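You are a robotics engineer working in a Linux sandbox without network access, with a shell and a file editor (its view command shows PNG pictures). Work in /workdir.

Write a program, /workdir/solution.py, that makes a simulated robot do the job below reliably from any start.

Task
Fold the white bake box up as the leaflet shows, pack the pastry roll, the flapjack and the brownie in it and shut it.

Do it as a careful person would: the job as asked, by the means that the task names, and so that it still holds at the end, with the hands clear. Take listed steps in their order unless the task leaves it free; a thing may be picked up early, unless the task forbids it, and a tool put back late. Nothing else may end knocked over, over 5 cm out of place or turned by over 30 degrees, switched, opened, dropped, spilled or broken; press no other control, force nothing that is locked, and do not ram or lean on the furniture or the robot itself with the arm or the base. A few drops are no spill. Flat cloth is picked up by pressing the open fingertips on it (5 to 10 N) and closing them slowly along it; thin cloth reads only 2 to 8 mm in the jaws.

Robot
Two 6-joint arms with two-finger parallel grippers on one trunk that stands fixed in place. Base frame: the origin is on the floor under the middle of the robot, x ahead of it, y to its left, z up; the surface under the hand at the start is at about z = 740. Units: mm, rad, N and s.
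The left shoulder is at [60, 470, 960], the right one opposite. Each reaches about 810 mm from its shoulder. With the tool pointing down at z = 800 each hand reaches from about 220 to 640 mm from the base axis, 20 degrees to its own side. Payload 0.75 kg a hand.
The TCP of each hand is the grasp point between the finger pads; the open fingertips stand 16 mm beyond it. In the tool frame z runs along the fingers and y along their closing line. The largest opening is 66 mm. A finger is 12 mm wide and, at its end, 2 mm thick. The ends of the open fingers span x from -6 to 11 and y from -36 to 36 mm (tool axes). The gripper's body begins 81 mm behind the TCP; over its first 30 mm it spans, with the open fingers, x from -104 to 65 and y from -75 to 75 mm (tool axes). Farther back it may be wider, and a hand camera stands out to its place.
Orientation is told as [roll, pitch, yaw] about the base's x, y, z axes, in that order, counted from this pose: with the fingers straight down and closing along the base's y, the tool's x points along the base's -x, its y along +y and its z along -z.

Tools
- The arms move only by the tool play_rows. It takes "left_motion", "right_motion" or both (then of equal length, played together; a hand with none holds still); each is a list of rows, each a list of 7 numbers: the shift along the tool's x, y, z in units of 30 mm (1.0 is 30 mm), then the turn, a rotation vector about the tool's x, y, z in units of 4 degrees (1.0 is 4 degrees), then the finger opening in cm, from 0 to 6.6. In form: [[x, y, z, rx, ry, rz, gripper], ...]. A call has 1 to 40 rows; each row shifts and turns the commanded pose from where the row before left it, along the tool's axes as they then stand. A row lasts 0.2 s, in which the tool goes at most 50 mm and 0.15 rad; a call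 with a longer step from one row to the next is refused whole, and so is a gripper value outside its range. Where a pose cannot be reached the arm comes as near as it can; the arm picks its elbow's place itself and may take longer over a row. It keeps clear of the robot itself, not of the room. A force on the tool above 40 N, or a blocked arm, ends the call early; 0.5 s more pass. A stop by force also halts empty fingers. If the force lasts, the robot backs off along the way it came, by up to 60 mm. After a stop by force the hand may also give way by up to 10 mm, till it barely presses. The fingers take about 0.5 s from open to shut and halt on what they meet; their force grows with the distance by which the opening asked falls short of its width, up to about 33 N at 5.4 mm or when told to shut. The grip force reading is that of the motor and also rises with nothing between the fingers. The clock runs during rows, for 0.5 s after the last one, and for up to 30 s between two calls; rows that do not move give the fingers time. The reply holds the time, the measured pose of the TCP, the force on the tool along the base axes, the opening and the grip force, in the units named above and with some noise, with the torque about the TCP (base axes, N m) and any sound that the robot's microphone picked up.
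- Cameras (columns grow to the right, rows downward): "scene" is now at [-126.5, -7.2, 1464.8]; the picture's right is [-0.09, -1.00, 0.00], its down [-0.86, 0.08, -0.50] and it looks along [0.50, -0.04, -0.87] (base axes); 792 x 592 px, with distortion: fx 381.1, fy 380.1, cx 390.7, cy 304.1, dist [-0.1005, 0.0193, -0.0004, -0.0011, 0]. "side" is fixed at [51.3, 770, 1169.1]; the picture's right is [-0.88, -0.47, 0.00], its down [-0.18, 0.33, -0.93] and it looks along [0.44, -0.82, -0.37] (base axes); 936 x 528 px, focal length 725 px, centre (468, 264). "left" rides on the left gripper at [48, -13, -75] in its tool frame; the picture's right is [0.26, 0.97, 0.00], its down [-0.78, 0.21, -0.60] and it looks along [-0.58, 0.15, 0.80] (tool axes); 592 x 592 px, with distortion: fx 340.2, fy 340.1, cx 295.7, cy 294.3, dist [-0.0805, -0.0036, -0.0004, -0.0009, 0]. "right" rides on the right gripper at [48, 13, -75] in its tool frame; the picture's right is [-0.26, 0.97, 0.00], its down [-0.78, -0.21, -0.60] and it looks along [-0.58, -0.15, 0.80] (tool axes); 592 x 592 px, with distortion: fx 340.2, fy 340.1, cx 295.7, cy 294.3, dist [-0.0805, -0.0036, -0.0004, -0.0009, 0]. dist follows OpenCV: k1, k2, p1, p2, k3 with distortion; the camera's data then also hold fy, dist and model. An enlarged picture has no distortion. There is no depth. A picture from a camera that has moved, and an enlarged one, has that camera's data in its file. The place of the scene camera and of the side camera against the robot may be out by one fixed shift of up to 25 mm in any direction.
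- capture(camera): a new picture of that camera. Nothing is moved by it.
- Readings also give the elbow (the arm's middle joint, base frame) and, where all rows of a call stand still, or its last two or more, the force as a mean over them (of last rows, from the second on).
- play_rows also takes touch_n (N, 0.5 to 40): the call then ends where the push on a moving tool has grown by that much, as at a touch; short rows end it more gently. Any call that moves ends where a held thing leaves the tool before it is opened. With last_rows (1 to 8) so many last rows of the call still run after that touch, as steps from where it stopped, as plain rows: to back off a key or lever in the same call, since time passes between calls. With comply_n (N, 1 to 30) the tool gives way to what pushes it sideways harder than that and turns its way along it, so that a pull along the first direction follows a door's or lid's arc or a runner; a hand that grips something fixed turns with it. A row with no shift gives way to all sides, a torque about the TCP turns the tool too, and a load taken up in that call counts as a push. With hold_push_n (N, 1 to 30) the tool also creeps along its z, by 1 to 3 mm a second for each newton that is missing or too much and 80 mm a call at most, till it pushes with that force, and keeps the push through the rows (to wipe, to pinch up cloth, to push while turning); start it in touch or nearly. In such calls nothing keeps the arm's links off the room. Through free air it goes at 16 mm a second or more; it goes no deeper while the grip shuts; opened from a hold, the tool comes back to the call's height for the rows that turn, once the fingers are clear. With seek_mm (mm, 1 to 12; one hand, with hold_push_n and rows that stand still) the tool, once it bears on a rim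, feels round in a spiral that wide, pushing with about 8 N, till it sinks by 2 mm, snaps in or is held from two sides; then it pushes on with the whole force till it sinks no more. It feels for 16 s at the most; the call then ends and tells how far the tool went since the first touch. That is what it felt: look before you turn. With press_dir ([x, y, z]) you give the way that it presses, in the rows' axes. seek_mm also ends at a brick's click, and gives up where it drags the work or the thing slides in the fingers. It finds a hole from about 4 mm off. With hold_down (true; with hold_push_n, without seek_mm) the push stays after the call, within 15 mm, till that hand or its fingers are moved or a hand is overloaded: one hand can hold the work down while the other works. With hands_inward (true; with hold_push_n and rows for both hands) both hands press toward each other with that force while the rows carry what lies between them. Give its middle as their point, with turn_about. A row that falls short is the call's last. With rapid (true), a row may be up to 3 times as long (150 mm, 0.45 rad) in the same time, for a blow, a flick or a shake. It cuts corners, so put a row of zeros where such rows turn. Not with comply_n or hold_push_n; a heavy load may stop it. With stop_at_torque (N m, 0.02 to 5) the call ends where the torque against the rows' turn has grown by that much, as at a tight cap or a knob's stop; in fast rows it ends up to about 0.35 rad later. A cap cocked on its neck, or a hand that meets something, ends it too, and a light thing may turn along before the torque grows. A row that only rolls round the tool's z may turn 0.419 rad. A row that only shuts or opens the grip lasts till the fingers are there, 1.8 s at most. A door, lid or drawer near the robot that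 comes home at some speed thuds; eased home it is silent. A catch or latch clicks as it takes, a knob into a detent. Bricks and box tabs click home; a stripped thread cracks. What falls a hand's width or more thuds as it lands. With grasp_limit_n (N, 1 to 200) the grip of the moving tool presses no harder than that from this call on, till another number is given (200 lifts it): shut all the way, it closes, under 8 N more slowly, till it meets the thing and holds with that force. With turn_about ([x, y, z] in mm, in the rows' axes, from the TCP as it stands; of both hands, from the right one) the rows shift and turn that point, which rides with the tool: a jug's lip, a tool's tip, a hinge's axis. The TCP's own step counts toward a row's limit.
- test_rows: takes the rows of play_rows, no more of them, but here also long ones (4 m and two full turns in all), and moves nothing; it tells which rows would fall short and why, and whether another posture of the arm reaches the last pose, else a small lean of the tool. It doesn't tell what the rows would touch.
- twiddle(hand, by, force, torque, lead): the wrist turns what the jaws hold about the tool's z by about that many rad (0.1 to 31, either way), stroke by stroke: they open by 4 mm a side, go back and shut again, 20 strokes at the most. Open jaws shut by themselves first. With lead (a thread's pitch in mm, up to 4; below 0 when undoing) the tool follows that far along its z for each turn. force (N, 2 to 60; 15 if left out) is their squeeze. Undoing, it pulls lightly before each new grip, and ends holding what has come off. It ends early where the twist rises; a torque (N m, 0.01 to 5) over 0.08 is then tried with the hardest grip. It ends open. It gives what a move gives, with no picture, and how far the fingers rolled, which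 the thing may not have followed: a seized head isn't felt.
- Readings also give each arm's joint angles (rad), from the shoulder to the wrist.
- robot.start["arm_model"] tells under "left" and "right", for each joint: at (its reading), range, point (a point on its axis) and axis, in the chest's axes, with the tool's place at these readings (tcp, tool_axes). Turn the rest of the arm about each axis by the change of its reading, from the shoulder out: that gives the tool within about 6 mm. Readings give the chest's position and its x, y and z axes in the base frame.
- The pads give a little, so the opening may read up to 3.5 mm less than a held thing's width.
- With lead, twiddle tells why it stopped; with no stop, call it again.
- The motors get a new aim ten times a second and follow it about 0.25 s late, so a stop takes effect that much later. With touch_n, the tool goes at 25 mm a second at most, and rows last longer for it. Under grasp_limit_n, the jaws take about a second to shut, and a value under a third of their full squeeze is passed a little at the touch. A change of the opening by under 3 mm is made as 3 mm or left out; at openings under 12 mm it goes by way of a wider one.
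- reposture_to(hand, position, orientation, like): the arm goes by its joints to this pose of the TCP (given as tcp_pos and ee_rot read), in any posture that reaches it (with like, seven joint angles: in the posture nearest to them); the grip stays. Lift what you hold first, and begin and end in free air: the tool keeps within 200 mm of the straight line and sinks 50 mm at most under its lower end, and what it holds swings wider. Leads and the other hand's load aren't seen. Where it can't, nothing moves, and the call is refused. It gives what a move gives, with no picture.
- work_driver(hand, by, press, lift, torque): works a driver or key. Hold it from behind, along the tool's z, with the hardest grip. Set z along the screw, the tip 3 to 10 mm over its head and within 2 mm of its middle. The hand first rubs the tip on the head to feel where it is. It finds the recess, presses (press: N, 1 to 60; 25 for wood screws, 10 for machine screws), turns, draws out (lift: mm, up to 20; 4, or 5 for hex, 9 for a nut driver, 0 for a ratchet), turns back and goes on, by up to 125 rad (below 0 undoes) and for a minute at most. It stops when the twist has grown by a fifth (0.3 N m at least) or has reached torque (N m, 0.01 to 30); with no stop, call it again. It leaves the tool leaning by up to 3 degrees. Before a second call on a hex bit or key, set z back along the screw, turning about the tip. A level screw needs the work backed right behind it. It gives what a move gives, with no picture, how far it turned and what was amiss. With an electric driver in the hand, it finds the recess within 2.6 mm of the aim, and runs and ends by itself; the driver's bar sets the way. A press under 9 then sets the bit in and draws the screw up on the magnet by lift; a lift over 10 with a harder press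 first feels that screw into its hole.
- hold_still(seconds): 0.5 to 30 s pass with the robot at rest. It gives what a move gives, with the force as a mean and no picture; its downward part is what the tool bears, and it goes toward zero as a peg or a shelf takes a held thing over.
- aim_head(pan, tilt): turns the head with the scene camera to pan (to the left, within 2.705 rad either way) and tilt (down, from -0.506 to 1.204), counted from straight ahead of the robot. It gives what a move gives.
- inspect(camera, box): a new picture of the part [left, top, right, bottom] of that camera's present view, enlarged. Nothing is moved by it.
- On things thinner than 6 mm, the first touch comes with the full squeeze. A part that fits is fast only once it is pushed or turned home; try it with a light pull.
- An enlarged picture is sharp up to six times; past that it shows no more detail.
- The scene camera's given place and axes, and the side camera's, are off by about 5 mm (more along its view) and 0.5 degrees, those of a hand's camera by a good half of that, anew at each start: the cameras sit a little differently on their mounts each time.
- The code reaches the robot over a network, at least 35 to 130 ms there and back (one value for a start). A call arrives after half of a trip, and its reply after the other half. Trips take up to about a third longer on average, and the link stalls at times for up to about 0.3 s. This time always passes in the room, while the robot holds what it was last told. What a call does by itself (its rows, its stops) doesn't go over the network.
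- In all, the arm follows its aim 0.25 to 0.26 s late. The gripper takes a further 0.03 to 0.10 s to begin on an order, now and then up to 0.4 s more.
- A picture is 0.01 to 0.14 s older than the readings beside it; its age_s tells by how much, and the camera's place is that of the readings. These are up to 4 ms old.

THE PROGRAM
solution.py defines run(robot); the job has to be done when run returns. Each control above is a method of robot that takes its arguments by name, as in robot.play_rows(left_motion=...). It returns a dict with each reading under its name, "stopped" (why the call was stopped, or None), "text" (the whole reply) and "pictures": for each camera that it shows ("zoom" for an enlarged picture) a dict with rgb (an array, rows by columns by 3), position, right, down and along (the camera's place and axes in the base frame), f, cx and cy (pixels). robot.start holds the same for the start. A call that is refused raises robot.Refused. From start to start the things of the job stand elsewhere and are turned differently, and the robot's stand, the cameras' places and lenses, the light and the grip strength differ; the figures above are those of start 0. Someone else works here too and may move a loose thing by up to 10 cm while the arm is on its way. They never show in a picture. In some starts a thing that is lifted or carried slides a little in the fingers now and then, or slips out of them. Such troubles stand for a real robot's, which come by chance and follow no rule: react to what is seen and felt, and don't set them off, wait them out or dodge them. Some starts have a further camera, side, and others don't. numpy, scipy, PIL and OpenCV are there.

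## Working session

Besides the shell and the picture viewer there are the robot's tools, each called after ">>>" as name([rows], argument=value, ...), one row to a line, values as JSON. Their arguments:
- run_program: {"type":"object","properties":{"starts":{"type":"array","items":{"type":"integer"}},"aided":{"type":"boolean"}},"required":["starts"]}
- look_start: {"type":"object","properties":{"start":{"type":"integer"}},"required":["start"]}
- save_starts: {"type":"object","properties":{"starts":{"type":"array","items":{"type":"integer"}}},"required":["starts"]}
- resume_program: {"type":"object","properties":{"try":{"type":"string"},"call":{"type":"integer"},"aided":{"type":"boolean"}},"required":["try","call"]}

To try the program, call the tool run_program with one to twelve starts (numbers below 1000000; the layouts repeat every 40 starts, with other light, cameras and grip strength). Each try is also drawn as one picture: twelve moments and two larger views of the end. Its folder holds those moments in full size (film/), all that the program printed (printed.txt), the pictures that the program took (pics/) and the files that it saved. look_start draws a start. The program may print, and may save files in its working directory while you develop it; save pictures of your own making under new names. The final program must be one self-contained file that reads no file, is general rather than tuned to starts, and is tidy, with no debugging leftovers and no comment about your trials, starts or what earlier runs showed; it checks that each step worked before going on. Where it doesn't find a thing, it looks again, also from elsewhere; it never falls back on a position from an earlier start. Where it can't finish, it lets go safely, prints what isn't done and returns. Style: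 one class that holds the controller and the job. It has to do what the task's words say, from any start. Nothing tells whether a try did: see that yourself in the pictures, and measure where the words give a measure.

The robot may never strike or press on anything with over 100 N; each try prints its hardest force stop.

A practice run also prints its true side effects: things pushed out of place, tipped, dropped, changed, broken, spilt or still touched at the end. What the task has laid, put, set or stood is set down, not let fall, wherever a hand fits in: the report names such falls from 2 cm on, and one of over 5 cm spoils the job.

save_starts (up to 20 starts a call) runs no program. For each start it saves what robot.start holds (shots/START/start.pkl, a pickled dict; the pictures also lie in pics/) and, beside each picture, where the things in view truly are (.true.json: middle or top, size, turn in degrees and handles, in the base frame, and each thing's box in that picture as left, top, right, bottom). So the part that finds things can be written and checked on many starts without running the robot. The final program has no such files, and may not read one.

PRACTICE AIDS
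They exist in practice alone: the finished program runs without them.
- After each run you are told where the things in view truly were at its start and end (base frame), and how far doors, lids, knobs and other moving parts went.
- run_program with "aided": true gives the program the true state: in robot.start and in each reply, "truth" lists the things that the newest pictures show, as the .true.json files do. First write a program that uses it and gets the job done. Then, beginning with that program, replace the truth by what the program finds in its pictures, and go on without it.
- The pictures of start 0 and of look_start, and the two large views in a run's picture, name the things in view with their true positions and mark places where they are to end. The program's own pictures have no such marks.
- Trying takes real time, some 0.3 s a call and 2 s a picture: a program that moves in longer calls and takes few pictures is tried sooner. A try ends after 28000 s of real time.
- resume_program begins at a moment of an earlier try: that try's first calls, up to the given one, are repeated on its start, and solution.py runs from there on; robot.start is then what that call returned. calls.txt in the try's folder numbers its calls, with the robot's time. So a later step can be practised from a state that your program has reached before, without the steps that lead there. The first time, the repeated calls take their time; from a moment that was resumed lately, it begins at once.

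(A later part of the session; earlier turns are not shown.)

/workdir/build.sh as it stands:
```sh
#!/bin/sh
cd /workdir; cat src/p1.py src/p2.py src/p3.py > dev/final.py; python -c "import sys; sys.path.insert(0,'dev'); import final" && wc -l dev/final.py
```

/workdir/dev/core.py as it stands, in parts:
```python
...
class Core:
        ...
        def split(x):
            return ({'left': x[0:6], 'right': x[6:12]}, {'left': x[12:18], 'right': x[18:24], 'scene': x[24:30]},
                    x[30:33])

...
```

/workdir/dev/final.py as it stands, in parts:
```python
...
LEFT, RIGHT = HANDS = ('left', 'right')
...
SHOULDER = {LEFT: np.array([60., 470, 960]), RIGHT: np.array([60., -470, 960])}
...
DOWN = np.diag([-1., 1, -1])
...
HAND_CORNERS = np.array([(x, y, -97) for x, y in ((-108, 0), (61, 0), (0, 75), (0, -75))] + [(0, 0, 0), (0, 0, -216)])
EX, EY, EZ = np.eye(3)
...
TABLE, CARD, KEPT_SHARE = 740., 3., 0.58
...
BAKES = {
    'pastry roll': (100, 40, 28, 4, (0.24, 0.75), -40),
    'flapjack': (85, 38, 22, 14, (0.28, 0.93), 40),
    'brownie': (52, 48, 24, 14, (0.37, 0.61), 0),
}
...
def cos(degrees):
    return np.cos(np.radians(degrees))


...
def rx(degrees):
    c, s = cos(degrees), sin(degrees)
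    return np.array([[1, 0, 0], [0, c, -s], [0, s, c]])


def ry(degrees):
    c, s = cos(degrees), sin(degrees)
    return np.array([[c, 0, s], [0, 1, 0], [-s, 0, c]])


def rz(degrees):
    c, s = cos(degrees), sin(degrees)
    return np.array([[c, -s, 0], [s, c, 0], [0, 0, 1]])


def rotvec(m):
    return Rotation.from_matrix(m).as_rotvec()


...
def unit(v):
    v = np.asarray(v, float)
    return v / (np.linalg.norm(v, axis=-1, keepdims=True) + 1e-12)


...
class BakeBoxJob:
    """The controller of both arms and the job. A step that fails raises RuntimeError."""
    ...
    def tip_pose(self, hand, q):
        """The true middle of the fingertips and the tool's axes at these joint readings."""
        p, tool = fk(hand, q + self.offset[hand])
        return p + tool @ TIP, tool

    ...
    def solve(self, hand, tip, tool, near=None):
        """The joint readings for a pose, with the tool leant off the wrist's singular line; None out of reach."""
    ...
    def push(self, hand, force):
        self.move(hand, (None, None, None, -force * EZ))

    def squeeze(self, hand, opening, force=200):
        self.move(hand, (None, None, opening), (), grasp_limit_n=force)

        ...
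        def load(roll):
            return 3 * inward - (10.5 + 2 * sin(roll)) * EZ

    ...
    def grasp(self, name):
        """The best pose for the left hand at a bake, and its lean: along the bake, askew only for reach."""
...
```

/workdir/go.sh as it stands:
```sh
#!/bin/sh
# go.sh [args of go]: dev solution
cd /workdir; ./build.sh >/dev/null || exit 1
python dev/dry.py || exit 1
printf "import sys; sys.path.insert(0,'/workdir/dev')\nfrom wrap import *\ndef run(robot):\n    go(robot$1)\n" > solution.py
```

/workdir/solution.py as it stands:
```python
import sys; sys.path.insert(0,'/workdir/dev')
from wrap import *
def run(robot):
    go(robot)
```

```bash
cd /workdir && ls runs/082_start65/mark*.pkl | tail -12; grep -n "^7[67][0-9] " runs/082_start65/trace.txt | tail -12 | cut -c1-170; cat > dev/t65.py <<'E'
import sys,pickle; sys.path.insert(0,'/workdir/dev')
from final import *
np.set_printoptions(precision=2,suppress=True,linewidth=200)
j=BakeBoxJob.__new__(BakeBoxJob); j.__dict__.update(pickle.load(open('/workdir/runs/082_start65/mark767.pkl','rb')))
print(j.bakes, np.degrees(j.offset[LEFT]))
name='pastry roll'
pose,turn,tilt=j.grasp(name)
tip,tool=pose(j.bakes[name]+(0,0,turn),tilt); print(turn,tilt,tip,tool[:,2],np.degrees(np.arccos(-tool[2,2])))
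for dz in (85,42,30,0):
    q=j.solve(LEFT,tip+dz*EZ,tool); p,t=j.tip_pose(LEFT,q); print(dz,q,np.linalg.norm(p-216*t[:,2]-SHOULDER[LEFT]),np.linalg.norm(tip+dz*EZ-216*tool[:,2]-SHOULDER[LEFT]),np.degrees(np.linalg.norm(rotvec(t@tool.T))))
E
python dev/t65.py
```

```text
runs/082_start65/mark660.pkl
runs/082_start65/mark692.pkl
runs/082_start65/mark707.pkl
runs/082_start65/mark725.pkl
runs/082_start65/mark766.pkl
runs/082_start65/mark767.pkl
runs/082_start65/mark784.pkl
runs/082_start65/mark80.pkl
runs/082_start65/mark803.pkl
runs/082_start65/mark822.pkl
runs/082_start65/mark841.pkl
runs/082_start65/mark860.pkl
602:765 repo r 0 q [-0.368, -0.279, 2.177, 0.046, 1.24, -0.379] sent-q [0, -29, 2, -2, -6, 4] F -3,1,-0 T [-0.07, -0.28, -0.03]
603:768 play l 35 q [0.133, 0.306, 1.554, 0.153, 1.096, -0.58] sent-q [2, -6, -11, 3, -8, -9] F -14,3,-2 T [0.09, 0.35, -0.03]
604:769 play l 35 q [0.37, 0.873, 0.939, 0.353, 0.953, -1.115] sent-q [1, -12, -2, 5, -8, -4] F -4,3,3 T [0.15, 0.3, -0.08]
605:770 play l 6 q [0.41, 0.963, 0.855, 0.388, 0.915, -1.206] sent-q [1, -5, -23, 4, 5, -3] F -24,11,0 T [-0.05, -0.19, 0.09]
606:771 play l 2 q [0.41, 1.004, 0.862, 0.412, 0.878, -1.244] sent-q [2, -7, 1, -1, -9, 3] F 6,-2,5 T [0.13, 0.32, -0.14]
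607:772 play l 2 q [0.41, 1.006, 0.865, 0.413, 0.873, -1.244] sent-q [1, -7, -3, -1, -4, 3] F 5,-3,5 T [0.2, 0.38, -0.12]
608:774 repo l 0 q [0.41, 1.014, 0.866, 0.411, 0.873, -1.244] sent-q [1, -16, -4, 1, -4, 4] F 2,-1,4 T [-0.04, -0.02, 0.03]
609:775 play l 2 q [0.41, 1.016, 0.865, 0.411, 0.877, -1.244] sent-q [-1, -34, -5, 3, -4, 0] F -11,4,-2 T [0.02, -0.18, 0.02]
610:776 repo r 0 q [-0.368, -0.275, 2.177, 0.045, 1.243, -0.379] sent-q [1, -4, -3, 0, -1, 2] F 1,0,4 T [-0.01, -0.03, -0.02]
611:777 play r 2 q [-0.37, -0.275, 2.177, 0.047, 1.243, -0.382] sent-q [2, -14, -9, 1, 0, 3] F -4,3,-6 T [-0.25, -0.33, -0.03]
612:778 play l 4 q [0.41, 0.934, 0.822, 0.379, 0.984, -1.182] sent-q [-1, -52, -18, -4, 7, 7] F -1,0,-8 T [-0.18, -0.32, 0.13]
613:779 play l 35 q [0.173, 0.379, 1.443, 0.183, 1.1, -0.655] sent-q [-3, -43, 1, 0, 9, 7] F 18,-3,0 T [-0.12, -0.34, 0.06]
{'pastry roll': array([653.55, 130.31,  78.81]), 'flapjack': array([584.22, 151.78,  68.21]), 'brownie': array([507.33, 175.42, 171.39])} [-0.71 -0.22  0.1   2.24 -0.3  -3.55]
200 12 [654.31 128.91 755.46] [ 0.25 -0.47 -0.85] 32.10229117081967
85 [ 0.44  1.08  0.57  0.34  1.07 -1.1 ] 593.8538088858329 593.8538088858328 2.0939449706256722e-14
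42 [ 0.44  1.13  0.62  0.36  0.97 -1.14] 590.8098831852358 590.8098831852358 9.209177391996153e-15
30 [ 0.44  1.15  0.63  0.37  0.95 -1.16] 590.5167098412738 590.5167098412738 1.4295227811218808e-15
0 [ 0.44  1.2   0.62  0.38  0.91 -1.18] 590.8503625561989 590.8503625561989 1.8946774023097387e-14
```

```bash
cd /workdir && cat > dev/t65.py <<'E'
import sys,pickle,glob,json; sys.path.insert(0,'/workdir/dev')
from final import *
np.set_printoptions(precision=2,suppress=True,linewidth=200)
j=BakeBoxJob.__new__(BakeBoxJob); j.offset={h:np.zeros(6) for h in HANDS}
def opts(name,x,y,yaw,leans,skews,m):
    options=[]
    for turn, lean, tilt, skew in itertools.product(range(0, 360, 90 if name == 'brownie' else 180), leans,(0, -6, 6, -12, 12), skews):
        tool = rz(yaw + turn + skew) @ rx(tilt) @ ry(-lean) @ DOWN
        centre = np.array([x, y, TABLE + 4 + BAKES[name][2] / 2])
        tip = centre + tool[:, 2] * (BAKES[name][2] / 2 - 9 - abs(tilt) / 5) / cos(lean)
        body, q = tip + HAND_CORNERS @ tool.T, j.solve(LEFT, tip, tool)
        if q is not None and np.linalg.norm(body[-1] - SHOULDER[LEFT]) < 594 and q[1]<m:
            over_deck = (body[:, 0] < 210) & (body[:, 2] < 875)
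            cost = lean / 4 + abs(tilt) + 1.5 * abs(skew) + 100 * over_deck.any() + 20 * (abs(q[5]) > 2.6)
            cost += 6 * unit(tool[:2, 2]) @ unit((SHOULDER[LEFT] - tip)[:2]) + 15 * (body[:4, 1].min() < 0)
            options.append((round(cost), turn, lean, tilt, skew,round(q[1],2),round(body[:4,2].min()-740)))
    return sorted(options)
print(opts('pastry roll',654,130,78.8,(30,38,45),(0,-10,10,-20,20),1.13)[:5])
print(opts('pastry roll',654,130,78.8,(30,38,45,52),(0,-10,10,-20,20,-30,30),1.13)[:5])
import re
for f in sorted(glob.glob('shots/*/'),key=lambda s:int(s.split('/')[1])):
    t=json.load(open(glob.glob(f+'pics/*scene*.true.json')[0])); t=t if isinstance(t,list) else t.get('things',t)
    s=f+' '
    for o in t:
        if o['name'] in BAKES:
            r=opts(o['name'],*o['centre'][:2],o['yaw'],(30,38,45),(0,-10,10,-20,20,-30,30),1.13)
            if not r or r[0][0]>22: s+=f"{o['name'][:2]} {o['centre'][:2]} {o['yaw']} {r[:1]} "
    print(s)
E
python dev/t65.py | grep -v "/ $"
```

```text
[]
[(61, 180, 38, 12, 30, np.float64(1.09), 53), (63, 180, 45, 12, 30, np.float64(1.08), 40), (65, 180, 52, 12, 30, np.float64(1.09), 27)]
shots/25/ pa [656.0, 132.0] -103.0 [(61, 0, 38, 12, 30, np.float64(1.1), 53)] 
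```

```bash
cd /workdir && ls shots | wc -l && sed -i 's/(0, -6, 6, -12, 12), skews/range(-24,25,6), skews/; /^import re/,$d' dev/t65.py && sed -i "s/^print(opts.*//" dev/t65.py && cat >> dev/t65.py <<'E'
for m in (1.13,1.16):
  for o in opts('pastry roll',654,130,78.8,(20,30,38,45),(0,-10,10,-20,20,-30,30),m)[:8]: print(m,o)
for x in (640,660,680,700):
  print(x,[ (lambda r:r[0][2:5] if r else None)(opts('pastry roll',x,130,yaw,(30,38,45),(0,-10,10,-20,20,-30,30),1.15)) for yaw in range(0,180,20)])
E
python dev/t65.py
```

```text
40
1.13 (38, 180, 20, 24, 10, np.float64(1.1), 71)
1.13 (41, 180, 30, 24, 10, np.float64(1.08), 64)
1.13 (44, 180, 38, 24, 10, np.float64(1.1), 53)
1.13 (50, 180, 30, 18, 20, np.float64(1.1), 68)
1.13 (52, 180, 38, 18, 20, np.float64(1.09), 54)
1.13 (53, 180, 20, 24, 20, np.float64(1.09), 71)
1.13 (54, 180, 45, 18, 20, np.float64(1.1), 41)
1.13 (56, 180, 30, 24, 20, np.float64(1.04), 64)
1.16 (23, 180, 20, 24, 0, np.float64(1.14), 71)
1.16 (27, 180, 30, 24, 0, np.float64(1.15), 64)
1.16 (38, 180, 20, 24, 10, np.float64(1.1), 71)
1.16 (41, 180, 30, 24, 10, np.float64(1.08), 64)
1.16 (44, 180, 38, 24, 10, np.float64(1.1), 53)
1.16 (46, 180, 45, 24, 10, np.float64(1.13), 41)
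1.16 (50, 180, 30, 18, 20, np.float64(1.1), 68)
1.16 (52, 180, 38, 18, 20, np.float64(1.09), 54)
640 [(38, 0, 0), (30, -12, 0), (30, -24, 0), (30, -24, -20), (30, 24, 0), (30, 12, 0), (30, 0, 0), (30, 0, 0), (30, 0, 0)]
660 [(45, 0, 0), (30, -18, 0), (30, -24, -10), (30, -24, -30), (30, 24, 10), (30, 18, 0), (45, 0, 0), (38, 0, 0), (38, 0, 0)]
680 [(38, -12, 0), (30, -24, 0), (30, -24, -20), None, (38, 24, 20), (38, 24, 0), (45, 12, 0), (45, 0, 0), (45, 0, 0)]
700 [(45, -18, 0), (45, -24, -10), (45, -24, -30), None, None, (45, 24, 20), (45, 24, 0), (45, 18, 0), (45, -18, 0)]
```

```bash
cd /workdir && cat lk; for s in 60 59 61 66; do echo "#### $s"; awk '/=== 9 /{p=1} /=== 10 /{p=0} p' runs/082_start$s/log.txt | grep -v "swing<\|rise<park\|descend" | cut -c1-150; done
```

```text
#!/bin/sh
# lk RUN: lock_front part of the log
f=$(ls -d /workdir/runs/$1 | tail -1)/log.txt
awk '/=== 10 /{p=1} /=== 11 /{p=0} p' $f | grep -v 'swing<\|park\|rise\|carry_box\|(place)\|descend<land\|land<fold\|look r\|held thing' | sed 's/   */ /g; s/ box [-0-9,]* err [-0-9,.]*//; s/ (the readings.*//; s/fold_over/fo/; s/stopped in row//' | cut -c1-130
#### 60
[347] === 9 raise the front wall t=809
[347] * try (raise_front)
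[347] * try (crease)
[350]   look to r .98/.97/.98: box 390,-238,1 err 0,2,0.0
[355]     ~land<pry: box 390,-238,1 err 0,2,0.0 | r -0,153,2 lag 0,-2,-2 w66 g0
[356]     ~pry: box 390,-240,1 err 0,4,-0.2 | r -0,150,2 lag -1,-3,-1 w61 g9
[357]     ~pry: box 390,-240,2 err 0,5,-0.7 to6 in5 | r 0,150,7 lag -1,-4,-2 w61 g8
[358]     ~pry: box 390,-241,2 err 0,5,-0.8 to15 in14 | r -0,147,14 lag -2,-3,-1 w58 g6
[359]     ~pry: box 390,-245,2 err 0,9,-1.0 to27 in13 | r 0,142,20 lag -3,-2,-2 w52 g7
[360]     ~pry: box 390,-245,2 err 0,9,-1.0 in16 | r -0,139,19 lag -3,0,1 w52 g6
[362]     ~pry: box 388,-246,1 err 2,11,-0.1 to12 in10 | r 0,144,12 lag -2,-2,-1 w52 g6
[363]     ~pry: box 389,-248,1 err 2,12,0.1 to8 in4 | r 0,151,14 lag -1,-2,-1 w66 g0
[364]     ~squeeze<pry: box 389,-247,1 err 2,11,-0.1 | r 0,151,14 lag -1,-2,-1 w66 g0
[365]     ~pry: box 390,-246,1 err 0,10,0.0 | r -0,153,3 lag 1,-1,-0 w66 g0
[366]     ~rise<travel: box 390,-246,1 err 0,10,0.0 | r -0,153,80 lag 1,-1,-0 w66 g0
[369]   look to r .98/.98/.98: box 390,-246,1 err 1,2,-0.2 to8(11) in4(0)
[369] * try (crease)
[371]     ~land<pry: box 390,-246,1 err 1,2,-0.2 | r -0,152,2 lag 0,-3,-2 w66 g0
[372]     ~pry: box 390,-248,1 err 1,4,-0.1 | r 0,149,2 lag -2,-4,-2 w60 g7
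[373]     ~pry: box 390,-248,1 err 1,4,-0.2 to15 in7 | r -0,149,7 lag -2,-4,-2 w59 g6
[374]     ~pry: box 390,-248,1 err 1,4,-0.2 to26 in15 | r 0,146,14 lag -2,-4,-1 w58 g6
[375]     ~pry: box 390,-250,2 err 1,6,-0.9 to37 in19 | r -0,141,20 lag -3,-3,-1 w53 g5
[376]     ~pry: box 390,-250,2 err 1,6,-0.8 to39 | r -0,139,19 lag -3,-0,0 w52 g8
[378]     ~pry: box 390,-252,2 err 2,8,-0.8 to24 in13 | r -0,143,12 lag -3,0,-1 w51 g6
[379]     ~pry: box 390,-252,2 err 1,8,-0.8 to19 in8 | r -0,150,14 lag -2,-0,-1 w66 g0
[380]     ~squeeze<pry: box 391,-252,2 err 1,8,-0.7 | r -0,150,14 lag -2,-0,-1 w66 g0
[381]     ~pry: box 392,-252,1 err -0,8,-0.2 | r -0,152,3 lag 1,-0,-0 w66 g0
[382]     ~rise<travel: box 392,-252,1 err -0,8,-0.2 | r -0,152,80 lag 1,-1,-1 w66 g0
[385]   look to r .98/.98/.98: box 392,-252,1 err 1,2,0.0 to19(25) in8(0)
[389]   look  r .99/.99: box 392,-252,1 err -1,-0,0.1 to19(25) in8(0)
[394]     ~land<raise_front: box 392,-252,1 err -1,-0,0.1 | r 0,-15,3 lag -0,-1,-1 w0 g24
[398]     ~raise_front: box 392,-252,1 err -1,-0,0.1 | l -18,161,30 lag 0,1,-0 w60 g0
[402]     ~raise_front: box 392,-252,1 err -1,-0,0.1 fr78 to39 in14 LS82 LFE87 RS81 RFE87 | l -18,51,88 lag 3,-0,4 w46 g0
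[404]     ~raise_front: box 392,-252,1 err -1,-0,0.1 fr45 to22 in8 LFE83 RFE83 | l -17,131,106 lag 1,-2,3 w46 g0
[405]     ~rise<raise_front: box 392,-252,1 err -1,-0,0.1 | l -17,131,140 lag 1,-0,1 w46 g0
[414]   look fr  .98/.98/.98: box 392,-252,1 err 0,0,0.1 fr(42) to(33) in(0) LS(82) RS81
[414] = end: box 392,-252,1 err 0,0,0.1 LBE90 RS81 RBE90
#### 59
[336] === 9 raise the front wall t=774
[336] * try (raise_front)
[336] * try (crease)
[337]     ~rise<travel: box 395,-233,1 err -2,-0,-0.1 | r 55,-71,81 lag 4,-2,4 w16 g0
[340]   look to r .98/.97/.98: box 395,-233,1 err -2,1,-0.1
[345]     ~land<pry: box 395,-233,1 err -2,1,-0.2 | r 0,153,2 lag 1,0,-1 w66 g0
[346]     ~pry: box 395,-234,1 err -2,2,-0.2 | r -0,150,2 lag 0,-1,-1 w58 g7
[347]     ~pry: box 395,-236,2 err -3,3,-0.9 to6 in5 | r 0,149,7 lag -0,-2,-1 w58 g7
[348]     ~pry: box 395,-236,2 err -3,3,-0.9 to14 in14 | r -0,146,14 lag -0,-1,-0 w57 g7
[349]     ~pry: box 395,-239,2 err -3,6,-1.2 to28 | r 0,142,20 lag -2,-2,-1 w53 g5
[350]     ~pry: box 395,-239,2 err -3,7,-1.2 in17 | r -0,139,19 lag -2,-0,0 w52 g6
[352]     ~pry: box 395,-239,2 err -3,7,-1.1 to13 in10 | r 0,144,12 lag -1,0,-1 w52 g9
[353]     ~pry: box 396,-239,2 err -3,7,-1.2 to9 in5 | r 0,151,14 lag -1,-0,-1 w66 g0
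[354]     ~squeeze<pry: box 396,-239,2 err -3,7,-1.2 | r 0,151,14 lag -1,0,-1 w66 g0
[355]     ~pry: box 398,-239,2 err -5,7,-1.0 | r 0,153,3 lag 2,0,-0 w66 g0
[356]     ~rise<travel: box 398,-239,2 err -5,7,-1.0 | r 0,153,80 lag 2,0,-2 w66 g0
[359]   look to r .98/.97/.97: box 398,-239,2 err -2,1,-0.4 to9(12) in5(0)
[359] * try (crease)
[364]     ~land<pry: box 398,-239,2 err -2,1,-0.4 | r -0,152,2 lag 0,-1,-1 w66 g0
[365]     ~pry: box 398,-239,2 err -2,1,-0.4 | r 0,149,2 lag 0,-2,-1 w58 g6
[366]     ~pry: box 398,-240,2 err -2,2,-0.5 to16 in8 | r 0,148,7 lag -1,-3,-1 w57 g7
[367]     ~pry: box 398,-240,2 err -2,2,-0.6 to26 in15 | r 0,145,13 lag -0,-2,-0 w56 g6
[368]     ~pry: box 397,-241,2 err -2,3,-0.6 to38 in20 | r -0,141,19 lag -1,-2,0 w53 g5
[369]     ~pry: box 397,-242,2 err -2,4,-0.8 in22 | r 0,139,19 lag -1,-1,-0 w52 g6
[371]     ~pry: box 397,-245,2 err -2,7,-0.7 to22 in15 | r -0,143,12 lag -1,0,-0 w50 g3
[372]     ~pry: box 397,-245,2 err -2,7,-0.5 to15 in9 | r -0,150,14 lag 1,-0,-1 w66 g0
[373]     ~squeeze<pry: box 397,-244,2 err -2,7,-0.4 | r -0,150,14 lag 1,0,-1 w66 g0
[374]     ~pry: box 398,-244,2 err -2,6,-0.4 | r -0,152,3 lag 3,1,1 w66 g0
[375]     ~rise<travel: box 398,-244,2 err -2,6,-0.4 | r -0,152,80 lag 2,1,2 w66 g0
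[378]   look to r .98/.98/.98: box 398,-244,2 err -2,1,-0.4 to15(21) in9(0)
[382]   look  r .98/.98: box 398,-244,2 err -3,0,-0.5 to15(22) in9(0)
[387]     ~land<raise_front: box 398,-244,2 err -3,-0,-0.6 | r 0,-15,3 lag 3,-0,-0 w0 g15
[391]     ~raise_front: box 398,-244,2 err -3,-0,-0.6 | l -18,162,30 lag -1,1,-1 w60 g0
[395]     ~raise_front: box 398,-244,2 err -3,-0,-0.6 fr71 to47 in18 LFE85 RFE85 | l -18,51,88 lag 3,0,6 w46 g0
[397]     ~raise_front: box 398,-244,2 err -3,-0,-0.6 fr40 to24 in10 LFE83 RFE83 | l -17,131,106 lag -2,0,-1 w46 g0
[398]     ~rise<raise_front: box 398,-244,2 err -3,-0,-0.6 | l -17,131,140 lag -0,-0,-1 w46 g0
[407]   look fr  .97/.98/.98: box 398,-244,2 err -2,-0,-0.4 fr(38) to(35) in(0)
[407] = end: box 398,-244,2 err -2,-0,-0.4 LS79 LBE90 RS80 RBE90
#### 61
[381] === 9 raise the front wall t=881
[381] * try (raise_front)
[381] * try (crease)
[384]   look to r .98/.98/.98: box 386,-238,0 err -0,1,0.5
[389]     ~land<pry: box 386,-238,0 err -0,1,0.5 | r 0,153,2 lag 1,-1,-1 w66 g0
[390]     ~pry: box 385,-241,0 err 0,4,0.3 | r 0,150,2 lag -1,-3,-1 w61 g9
[391]     ~pry: box 385,-243,0 err 1,6,0.3 to5 in5 | r 0,150,7 lag -2,-6,-2 w60 g9
[392]     ~pry: box 385,-244,0 err 1,7,0.3 to14 in14 | r -0,146,14 lag -2,-4,-1 w59 g6
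[393]     ~pry: box 384,-245,0 err 1,8,0.3 to6 in-1 | r -0,142,20 lag -2,-3,-2 w51 g0
[394]     ~pry: box 383,-247,0 err 2,10,0.3 | r 0,144,11 lag -2,-4,-1 w47 g0
[395]     ~pry: box 384,-246,0 err 2,9,0.4 | r 0,151,13 lag -2,-2,-1 w66 g0
[396]     ~squeeze<pry: box 384,-246,0 err 1,9,0.3 | r 0,151,13 lag -1,-1,-0 w66 g0
[397]     ~pry: box 385,-246,0 err 1,9,0.4 | r -0,153,3 lag 0,-1,-0 w66 g0
[398]     ~rise<travel: box 385,-246,0 err 1,9,0.4 | r -0,153,80 lag 1,1,-0 w66 g0
[401]   look to r .98/.98/.98: box 385,-246,0 err -0,1,0.6 to6(4)
[401] * try (crease)
[405]     ~land<pry: box 385,-246,0 err -0,1,0.6 | r -0,153,2 lag -1,-2,-2 w66 g0
[406]     ~pry: box 385,-246,0 err -1,1,0.6 | r 0,150,2 lag -1,-1,-1 w62 g7
[407]     ~pry: box 385,-247,1 err -1,2,-0.2 to12 in3 | r 0,150,7 lag -1,-4,-1 w62 g5
[408]     ~pry: box 385,-248,1 err -1,3,-0.3 to22 in11 | r -0,147,14 lag -2,-3,-1 w60 g5
[409]     ~pry: box 385,-250,1 err -1,5,-0.4 to34 in14 | r -0,143,21 lag -2,-2,-0 w55 g5
[410]     ~pry: box 385,-253,1 err -1,8,-0.4 to32 in16 | r -0,140,20 lag -3,0,-0 w52 g8
[412]     ~pry: box 382,-256,0 err 2,11,0.6 to16 in12 | r 0,144,12 lag -3,-2,-0 w51 g7
[413]     ~pry: box 384,-256,0 err 1,11,0.5 to9 in4 | r -0,151,14 lag -2,-2,-1 w66 g0
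[414]     ~squeeze<pry: box 384,-256,0 err 1,11,0.6 | r -0,151,14 lag -2,-1,-0 w66 g0
[415]     ~pry: box 384,-256,0 err 0,11,0.6 | r -0,153,3 lag -1,-1,0 w66 g0
[416]     ~rise<travel: box 385,-255,-0 err 0,10,0.8 | r -0,153,80 lag 0,-0,-1 w66 g0
[419]   look to r .98/.98/.98: box 385,-255,-0 err 0,0,0.6 to10(12) in4(0)
[419] * try (place)
[420]     ~rise<travel: box 385,-255,-0 err 0,0,0.6 | r -1,160,85 lag 0,0,-1 w66 g0
[423]   look  r .99/.99: box 385,-255,-0 err 1,0,0.7
[425]     ~squeeze<carry_box: box 380,-255,0 err 5,0,0.4 RS90 | r -95,-0,31 lag -1,-1,-2 w2 g18
[426]     ~carry_box: box 385,-236,-1 err 0,-19,1.3 | r -90,21,31 lag -0,-1,-2 w2 g17
[427]     ~squeeze<carry_box: box 385,-236,-1 err 5,1,0.9 RS83 | r -95,-0,31 lag -1,-1,-3 w22 g0
[432]   look   .98/.98: box 385,-236,-1 err -0,0,0.6 to(13) in(0)
[436]   look  r .97/.97: box 385,-236,-1 err -0,0,0.6 to10(14) in4(0)
[441]     ~land<raise_front: box 385,-236,-1 err -0,0,0.6 | r -0,-15,3 lag -1,-1,-2 w0 g25
[445]     ~raise_front: box 386,-235,-1 err -1,-0,0.6 | l -18,164,30 lag 1,1,-1 w60 g0
[449]     ~raise_front: box 386,-235,-1 err -1,-0,0.6 fr88 to21 in8 LS82 LFE89 RS82 RFE89 | l -18,51,88 lag 3,2,2 w46 g1
[451]     ~raise_front: box 386,-235,-1 err -1,-0,0.6 fr50 to15 in5 LFE82 RFE83 | l -17,131,106 lag -1,-1,0 w46 g0
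[452]     ~rise<raise_front: box 386,-235,-1 err -1,-0,0.6 | l -17,131,140 lag 0,-0,2 w46 g0
[461]   look fr  .98/.98/.99: box 387,-235,-1 err 0,-0,0.5 fr(50) to(20) in(0) LS82
[461] = end: box 387,-235,-1 err 0,-0,0.5 LS82 LBE90 RS82 RBE90
#### 66
[373] === 9 raise the front wall t=887
[373] * try (raise_front)
[373] * try (crease)
[373] * try (place)
[374]     ~rise<travel: box 380,-243,-1 err 3,-1,0.1 | r 56,-70,85 lag 2,0,1 w17 g0
[377]   look  r .98/.98: box 380,-243,-1 err 3,1,0.1
[379]     ~squeeze<carry_box: box 375,-243,-1 err 8,0,0.0 RS89 | r -95,0,31 lag -1,-1,-2 w2 g15
[380]     ~carry_box: box 380,-238,-1 err 3,-5,0.0 | r -88,6,31 lag -2,-1,-2 w2 g16
[381]     ~squeeze<carry_box: box 380,-238,-1 err 10,3,0.8 RS83 | r -95,-0,31 lag -2,-2,-2 w22 g0
[386]   look   .98/.98: box 380,-238,-1 err 2,1,0.2
[391]   look to r .97/.97/.97: box 380,-238,-1 err 3,3,0.1
[396]     ~land<pry: box 380,-238,-1 err 3,3,0.1 | r -0,153,2 lag -2,-1,-1 w66 g0
[397]     ~pry: box 380,-239,-1 err 4,4,0.0 | r -0,150,2 lag -2,-2,-1 w62 g6
[398]     ~pry: box 380,-239,-1 err 4,4,0.0 to6 in5 | r 0,151,7 lag -2,-3,-1 w62 g7
[399]     ~pry: box 380,-239,-1 err 4,4,0.0 to16 in14 | r 0,147,14 lag -3,-2,-0 w60 g6
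[400]     ~pry: box 380,-240,-0 err 4,5,-0.6 to31 | r -0,143,21 lag -3,-2,1 w58 g6
[401]     ~pry: box 379,-242,-0 err 4,7,-0.6 | r 0,141,21 lag -4,-1,0 w54 g6
[403]     ~pry: box 379,-243,-0 err 4,8,-0.6 to19 in4 | r 0,145,12 lag -4,2,-0 w54 g6
[404]     ~pry: box 379,-244,-0 err 4,9,-0.6 to15 in1 | r 0,151,14 lag -3,1,-0 w66 g0
[405]     ~squeeze<pry: box 379,-244,-0 err 4,9,-0.6 | r 0,151,14 lag -3,1,-0 w66 g0
[406]     ~pry: box 381,-244,-0 err 3,9,-0.6 | r 0,153,3 lag -1,1,0 w66 g0
[407]     ~rise<travel: box 381,-244,-0 err 3,9,-0.6 | r -0,153,80 lag -0,1,-0 w66 g0
[410]   look to r .98/.98/.98: box 381,-244,-0 err 3,2,-0.5 to15
[414]   look  r .98/.98: box 381,-244,-0 err 2,0,-0.5
[419]     ~land<raise_front: box 381,-243,-0 err 1,-0,-0.5 | r -0,-15,3 lag -0,1,-0 w0 g20
[423]     ~raise_front: box 381,-243,-0 err 1,-1,-0.4 | l -18,164,30 lag 1,0,0 w60 g0
[425]     ~raise_front: box 381,-243,-0 err 1,-1,-0.4 fr90 to22 in4 LS78 LFE93 RFE92 | l -18,51,88 lag 3,1,0 w46 g0
[427]     ~raise_front: box 382,-243,-0 err 1,-1,-0.4 fr51 to16 in2 LFE81 RFE84 | l -17,131,106 lag -0,-1,-2 w46 g0
[428]     ~rise<raise_front: box 382,-243,-0 err 1,-1,-0.4 | l -17,131,140 lag -1,-1,-1 w46 g0
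[437]   look fr  .99/.99/.99: box 381,-243,-0 err 3,-0,-0.4 fr(50) to(18) LS(78)
[437] = end: box 381,-243,-0 err 3,-0,-0.4 LBE90 RS82 RBE90
```

```bash
cd /workdir && ./lk 082_start60 | cut -c1-170
```

```text
[414] === 10 lock the front wall t=963
[414] * try (lock_front)
[418] look r .96/.96: fr44(43) to22(29) in8(0)
[427] look .99/.99: fr(42) to(31) in(0) RS(83)
[431] look r .99/.99:
[436] look .99/.99:
[439] ~fo: | l -37,160,55 lag 2,1,-0 w56 g0
[443] ~fo: TILT1 fr92 to43 in15 LFE101 RS81 RFE102 | l -37,58,56 lag 3,2,1 w59 g0
[444] ~fo: fr85 to62 in36 LFE89 RS84 RFE89 | l -36,61,50 lag 3,2,-4 w41 g2
[449] ~fo: fr89 in98 RS87 | l -37,64,45 lag -3,7,-18 w26 g4
[451] ~fo: to59 in104 | l -37,59,41 lag -6,11,-25 w32 g1
[452] ~fo: to56 in100 | l -38,58,31 lag -4,6,-15 w35 g1
[453] ~fo: | l -38,61,20 lag -3,1,-5 w29 g2
[454] ~fo: fr90 to61 in119 | l -38,71,12 lag -0,-1,-1 w8 g24
[455] ~push<fo: | l -38,71,12 lag -0,-0,-2 w8 g24
[456] ~squeeze<fo: | l -38,71,12 lag -0,-1,-1 w8 g24
[458] ~: | r 66,72,75 lag 1,0,2 w0 g26
[463] ~land<bear_down: TILT1 | r 66,72,54 lag -1,1,2 w0 g26
[464] ~push<bear_down: TILT1 | r 66,72,54 lag -1,1,2 w0 g25
[465] ~push<bear_down: TILT1 | r 66,72,54 lag -1,1,2 w0 g26
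[466] ~push<bear_down: TILT1 | r 66,72,54 lag -1,1,2 w0 g26
[467] STOP  1 (right hand): the force on the tool passed its limit at 40 N
[469] ~push<bear_down: | r 63,74,57 lag -0,-0,-1 w0 g0
[475] ~land<bear_down: | r 66,67,54 lag 1,-1,1 w0 g0
[476] ~push<bear_down: to62 | r 66,67,54 lag 1,-0,1 w0 g0
[477] ~push<bear_down: TILT1 in117 | r 66,67,54 lag 2,-0,1 w0 g0
[478] ~push<bear_down: TILT1 | r 66,67,54 lag 2,-1,0 w0 g3
[479] STOP  1 (right hand): the force on the tool passed its limit at 40 N
[481] ~push<bear_down: to66 in114 | r 68,66,55 lag -0,0,0 w0 g2
[487] ~land<bear_down: | r 66,77,54 lag -1,3,-0 w0 g0
[488] ~push<bear_down: | r 66,77,54 lag -1,3,-0 w0 g0
[489] ~push<bear_down: | r 66,77,54 lag -2,4,-2 w0 g0
[490] STOP  1 (right hand): the force on the tool passed its limit at 40 N
[492] ~push<bear_down: | r 64,82,52 lag 0,0,0 w0 g0
[494] ~: | r 66,-50,80 lag 2,3,3 w0 g0
[495] ~: fr83 to43 in85 | l -37,70,10 lag 0,0,-1 w45 g1
[505] look .82/.83: fr(48) to(36) in(8) LS(84)
[507] look 1/.99: to(59) in(53)
[507] * try (lock_front)
[511] look r .99/.99: in70(54)
[517] look .99/.99: in(54)
[520] ~fo: | l -37,112,45 lag 1,-1,2 w57 g0
[522] ~fo: fr63 to37 | l -37,56,43 lag 3,3,-3 w65 g0
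[523] ~fo: fr70 to14 in94 LFE86 RFE86 | l -36,61,50 lag 1,2,-8 w53 g31
[524] ~fo: in104 LFE87 RS87 RFE87 | l -37,64,45 lag 1,0,-6 w50 g31
[526] ~fo: to3 in116 RS90 | l -37,59,41 lag 3,6,-9 w47 g30
[527] ~fo: fr74 to10 in111 LFE95 RFE95 | l -38,58,31 lag 8,7,-4 w47 g29
[528] ~fo: fr77 in114 LS92 RS92 | l -38,61,20 lag 8,1,5 w45 g31
[529] ~fo: to8 LFE89 RFE89 | l -38,70,12 lag 8,-8,12 w45 g30
[530] ~squeeze<fo: | l -38,70,12 lag 8,-8,12 w45 g30
[531] ~fo: | l -38,70,12 lag 8,-8,12 w45 g30
[532] <> left hand out of reach, approached as far as the arm can: row 1 (row 1: the arm can't take that pose from this posture; s
[534] ~squeeze<fo: | l -38,70,12 lag 8,-8,12 w45 g30
[535] ~fo: | l -38,70,12 lag 7,-7,12 w45 g30
[536] ~squeeze<fo: | l -38,70,12 lag 7,-7,12 w45 g29
[536] TROUBLE the inner wall does not swing home
[538] ~squeeze<withdraw: fr69 to17 in71 LFE86 RS83 RFE86 | l -31,63,24 lag -0,1,-3 w55 g1
[540] ~squeeze<withdraw: | r -2,-94,4 lag 0,0,1 w66 g0
[550] look 1/1: fr(50) to(29) in(62)
[552] look 1/1: to(23) in(67)
[552] * try (lock_front)
[556] look r .99/.99: to18(23) in71(67)
[565] look 1/1: to(23) in(67)
[569] look r 1/1: in71(67)
[575] look 1/1: in(67)
[578] ~fo: | l -37,120,55 lag 1,-0,1 w56 g0
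[580] ~fo: fr75 to24 LFE86 RS81 RFE86 | l -37,58,56 lag 1,3,-3 w59 g1
[581] ~fo: fr81 to26 in80 LFE90 RFE90 | l -36,61,50 lag 1,3,-4 w41 g2
[582] ~fo: fr90 to48 in119 RS87 | l -37,64,45 lag -4,8,-20 w27 g4
[584] ~fo: | l -37,59,41 lag -6,12,-28 w34 g0
[585] ~fo: to45 in113 | l -38,58,31 lag -4,7,-17 w34 g0
[586] ~fo: | l -38,61,20 lag -2,1,-8 w29 g1
[587] ~fo: to58 in122 | l -38,70,12 lag -2,-0,-5 w8 g28
[588] ~push<fo: | l -38,70,12 lag -2,-0,-5 w8 g28
[589] ~squeeze<fo: | l -38,70,12 lag -1,-1,-4 w9 g11
[591] ~: | r 66,72,75 lag 1,-1,2 w0 g26
[594] ~land<bear_down: TILT1 | r 66,72,54 lag 1,1,2 w0 g26
[595] ~push<bear_down: TILT1 | r 66,72,54 lag 1,1,2 w0 g26
[596] ~push<bear_down: TILT1 to62 in117 | r 66,72,54 lag 1,1,2 w0 g26
[597] ~push<bear_down: TILT1 to71 in109 | r 66,72,54 lag 1,1,1 w0 g26
[598] <> heard: click, click
[598] ~push<bear_down: TILT1 to80 in100 | r 66,72,54 lag 0,1,0 w0 g26
[599] STOP  1 (right hand): the force on the tool passed its limit at 40 N
[601] TROUBLE  1 (right hand): the force on the tool passed its limit at 40 N
[603] ~squeeze<withdraw: | l -38,73,7 lag 0,1,-2 w19 g0
[605] ~squeeze<withdraw: | r 65,74,54 lag -4,6,7 w27 g0
[616] look .95/.95: fr(89) to(90) in(90) LS(89) LFE(90) RS(89) RFE(90)
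[617] look .95/.95:
[617] * try (fold_front)
[622] look r .95/.95: to80(90) in99(90)
[626] ~land<bear_down: | r -0,70,54 lag 1,1,0 w0 g24
[627] ~push<bear_down: to83 in96 | r -0,70,54 lag 1,0,-0 w0 g24
[628] ~push<bear_down: to87 in93 RS89 | r -0,70,54 lag 1,-0,-1 w0 g24
[629] ~push<bear_down: to89 in91 | r -0,70,54 lag 1,-0,-1 w0 g24
[630] = end: fr89 to88(90) in91 LS89 LFE90 LBE90 RS89 RFE90 RBE90
```

```bash
cd /workdir && for r in runs/080_* runs/081_* runs/082_*; do echo -n "$(basename $r): "; awk '/=== 10 /{p=1} /=== 11 /{p=0} p' $r/log.txt | awk '/~push<fold_over/{a=$0} /~squeeze<fold_over/{match($0,/w[0-9]+ g[0-9]+/); g=substr($0,RSTART,RLENGTH)} /~fold_over/{ if (match($0,/ to[0-9]+/)) t=substr($0,RSTART,RLENGTH); if (match($0,/ in[0-9]+/)) i=substr($0,RSTART,RLENGTH)} /~land<bear_down/{ if(!done) printf " [%s%s %s]", t,i,g; n=0} /~push<bear_down/{n++} /STOP.*40 N/{if(!done)printf " STOP@%d", n+1} /click/{ if(!done) printf " click@%d", n+1; done=1} END{print ""}'; done
```

```text
080_start40:  click@1
080_start41:  STOP@1 STOP@1 click@1
080_start45: 
080_start46:  click@1
080_start47:  click@1
080_start48:  click@1
080_start49:  click@1
080_start50:  STOP@1 click@1
080_start51:  STOP@1 click@1
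080_start52:  STOP@1 click@1
080_start53:  click@1
080_start54:  click@1
081_start41:  [ to58 in121 w9 g10] click@4
081_start45:  [ to57 in122 w9 g10] click@4
081_start46:  [ to56 in123 w8 g12] click@2
081_start49:  [ to71 in109 w9 g12] click@1
081_start50:  [ to54 in123 w9 g10] click@4
081_start51:  [ to57 in122 w9 g10] click@3
081_start52:  [ to55 in123 w9 g11] STOP@4 [ to55 in123 w9 g11] [ to55 in123 w9 g11] click@4
081_start54:  [ to52 in123 w9 g11] click@4
081_start55:  [ to70 in108 w9 g9] click@1
081_start56:  [ to54 in123 w9 g10] click@4
081_start57:  [ to71 in109 w9 g11] click@1
081_start58:  [ to58 in122 w9 g12] click@4
082_start43:  click@1
082_start59:  [ to57 in122 w9 g10] click@3
082_start60:  [ to61 in119 w8 g24] STOP@4 [ to61 in119 w8 g24] STOP@4 [ to61 in119 w8 g24] STOP@3 [ to58 in122 w9 g11] click@4
082_start61:  click@1
082_start62:  click@1
082_start63:  [ to58 in121 w9 g10] click@4
082_start64:  [ to57 in122 w9 g9] click@4
082_start65:  [ to70 in110 w9 g12] click@1
082_start66:  [ to72 in108 w9 g10] click@2
082_start67:  click@1
082_start68:  click@1
082_start69:  click@1
```

```bash
cd /workdir && python - <<'E'
import sys; sys.path.insert(0,'dev'); from sub import sub
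sub('p3',"""                self.push(LEFT, 2)
                return self.squeeze(LEFT, 0, 9)
            self.squeeze(LEFT, 26)
        raise RuntimeError('the inner wall does not swing home')
""","""                return self.ease_pinch()
            self.squeeze(LEFT, 26)
        raise RuntimeError('the inner wall does not swing home')

    def ease_pinch(self):
        \"\"\"Slackens the left hand's grip till the inner wall can slide down in it.\"\"\"
        self.push(LEFT, 2)
        for limit in (9, 8, 9, 8):
            self.squeeze(LEFT, 0, limit)
            if self.last['left_finger_force'] < 16:
                return
            if limit == 8:
                self.squeeze(LEFT, 14)
""")
sub('p3',"""        for turn, lean, tilt, skew in itertools.product(range(0, 360, 90 if name == 'brownie' else 180), (30, 38, 45),
                                                        (0, -6, 6, -12, 12), (0, -10, 10, -20, 20)):""",
"""        for turn, lean, tilt, skew in itertools.product(range(0, 360, 90 if name == 'brownie' else 180), (30, 38, 45),
                                                        range(-24, 25, 6), range(-30, 31, 10)):""")
sub('p3',"if q is not None and np.linalg.norm(body[-1] - SHOULDER[LEFT]) < 594:","if q is not None and q[1] < 1.14 and np.linalg.norm(body[-1] - SHOULDER[LEFT]) < 594:")
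E
sed -n '454,457p' runs/082_start60/calls.txt | cut -c1-300; ./go.sh ",('082_start60',414),until=10"
```

```text
454 1055.0 s play_rows
455 1055.8 s play_rows
456 1056.8 s play_rows
457 1059.0 s play_rows
dry (388, -37, 4) 636 calls
dry (444, -196, -156) 665 calls
```

>>> resume_program(try="082_start60", call=414, aided=true)

```text
start 60: the program ran to its end; ended at 1140 s after 75 calls; force stops 0; side effects: none; picture: runs/083_start60/film.png
truly, at the start (base frame, mm): white bake box middle [393.0, -145.0, 741.0], turned 176.0 degrees; pastry roll middle [448.0, 216.0, 758.0], turned 140.0 degrees; white bake box inside top [393.0, -146.0, 743.0], turned 176.0 degrees; flapjack middle [501.0, 270.0, 755.0], turned 131.0 degrees; brownie middle [555.0, 326.0, 756.0], turned 144.0 degrees; baking sheet middle [501.0, 270.0, 744.0], turned 136.0 degrees; white bake box inner wall middle [404.0, 12.0, 741.0], turned to -0.0 degrees (shut 90.0, open 0.0); white bake box right front ear middle [283.0, -37.0, 741.0], turned to -0.0 degrees (shut 90.0, open 0.0); white bake box right side middle [276.0, -137.0, 741.0], turned to 0.0 degrees (shut 90.0, open 0.0); white bake box wall top middle [402.0, -16.0, 741.0], turned to -0.0 degrees (shut 90.0, open 0.0); white bake box front wall middle [400.0, -45.0, 741.0], turned to -0.0 degrees (shut 90.0, open 0.0); white bake box right back ear middle [270.0, -236.0, 741.0], turned to 0.0 degrees (shut 90.0, open 0.0); white bake box back wall middle [387.0, -244.0, 741.0], turned to -0.0 degrees (shut 90.0, open 0.0); white bake box left front ear middle [517.0, -53.0, 741.0], turned to -0.0 degrees (shut 90.0, open 0.0); white bake box left side middle [510.0, -153.0, 741.0], turned to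 0.0 degrees (shut 90.0, open 0.0); white bake box right lid wing middle [274.0, -335.0, 741.0], turned to 0.0 degrees (shut 90.0, open 0.0)
truly, at the end (base frame, mm): white bake box middle [366.0, -122.0, 742.0], turned 179.0 degrees; pastry roll middle [448.0, 216.0, 758.0], turned 140.0 degrees; white bake box inside top [366.0, -123.0, 743.0], turned 179.0 degrees; flapjack middle [501.0, 270.0, 755.0], turned 131.0 degrees; brownie middle [555.0, 326.0, 756.0], turned 144.0 degrees; white bake box wall top middle [367.0, -51.0, 793.0], turned to 90.2 degrees (shut 90.0, open 0.0); white bake box front wall middle [367.0, -47.0, 767.0], turned to 89.4 degrees (shut 90.0, open 0.0); white bake box inner wall middle [367.0, -54.0, 767.0], turned to 89.0 degrees (shut 90.0, open 0.0); white bake box right front ear middle [305.0, -50.0, 767.0], turned to 89.6 degrees (shut 90.0, open 0.0); white bake box left front ear middle [430.0, -52.0, 767.0], turned to 89.6 degrees (shut 90.0, open 0.0); white bake box right side middle [274.0, -120.0, 767.0], turned to 89.2 degrees (shut 90.0, open 0.0); white bake box left side middle [458.0, -123.0, 767.0], turned to 89.2 degrees (shut 90.0, open 0.0); white bake box right back ear middle [302.0, -191.0, 767.0], turned to 90.3 degrees (shut 90.0, open 0.0); white bake box left back ear middle [428.0, -193.0, 767.0], turned to 89.9 degrees (shut 90.0, open 0.0); white bake box back wall middle [365.0, -221.0, 742.0], turned to -0.1 degrees (shut 90.0, open 0.0); white bake box lid middle [363.0, -316.0, 741.0], turned to 0.1 degrees (shut 90.0, open 0.0)
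truly, parts that move: white bake box inner wall turns from 90 (shut) to 0 (open) degrees: -0 at the start, -0 to 110.1 on the way, 89 at the end; white bake box right front ear turns from 90 (shut) to 0 (open) degrees: -0 at the start, -7 to 139.8 on the way, 89.6 at the end; white bake box right side turns from 90 (shut) to 0 (open) degrees: 0 at the start, 0 to 139.6 on the way, 89.2 at the end; white bake box wall top turns from 90 (shut) to 0 (open) degrees: -0 at the start, -0.4 to 90.2 on the way, 90.2 at the end; white bake box front wall turns from 90 (shut) to 0 (open) degrees: -0 at the start, -1.5 to 92 on the way, 89.4 at the end; white bake box right back ear turns from 90 (shut) to 0 (open) degrees: 0 at the start, -7.2 to 152.9 on the way, 90.3 at the end; white bake box back wall turns from 90 (shut) to 0 (open) degrees: -0 at the start, -0.7 to 1.3 on the way, -0.1 at the end; white bake box left front ear turns from 90 (shut) to 0 (open) degrees: -0 at the start, -10 to 139.8 on the way, 89.6 at the end
ended at step 11 call 489 time 1139.8
```

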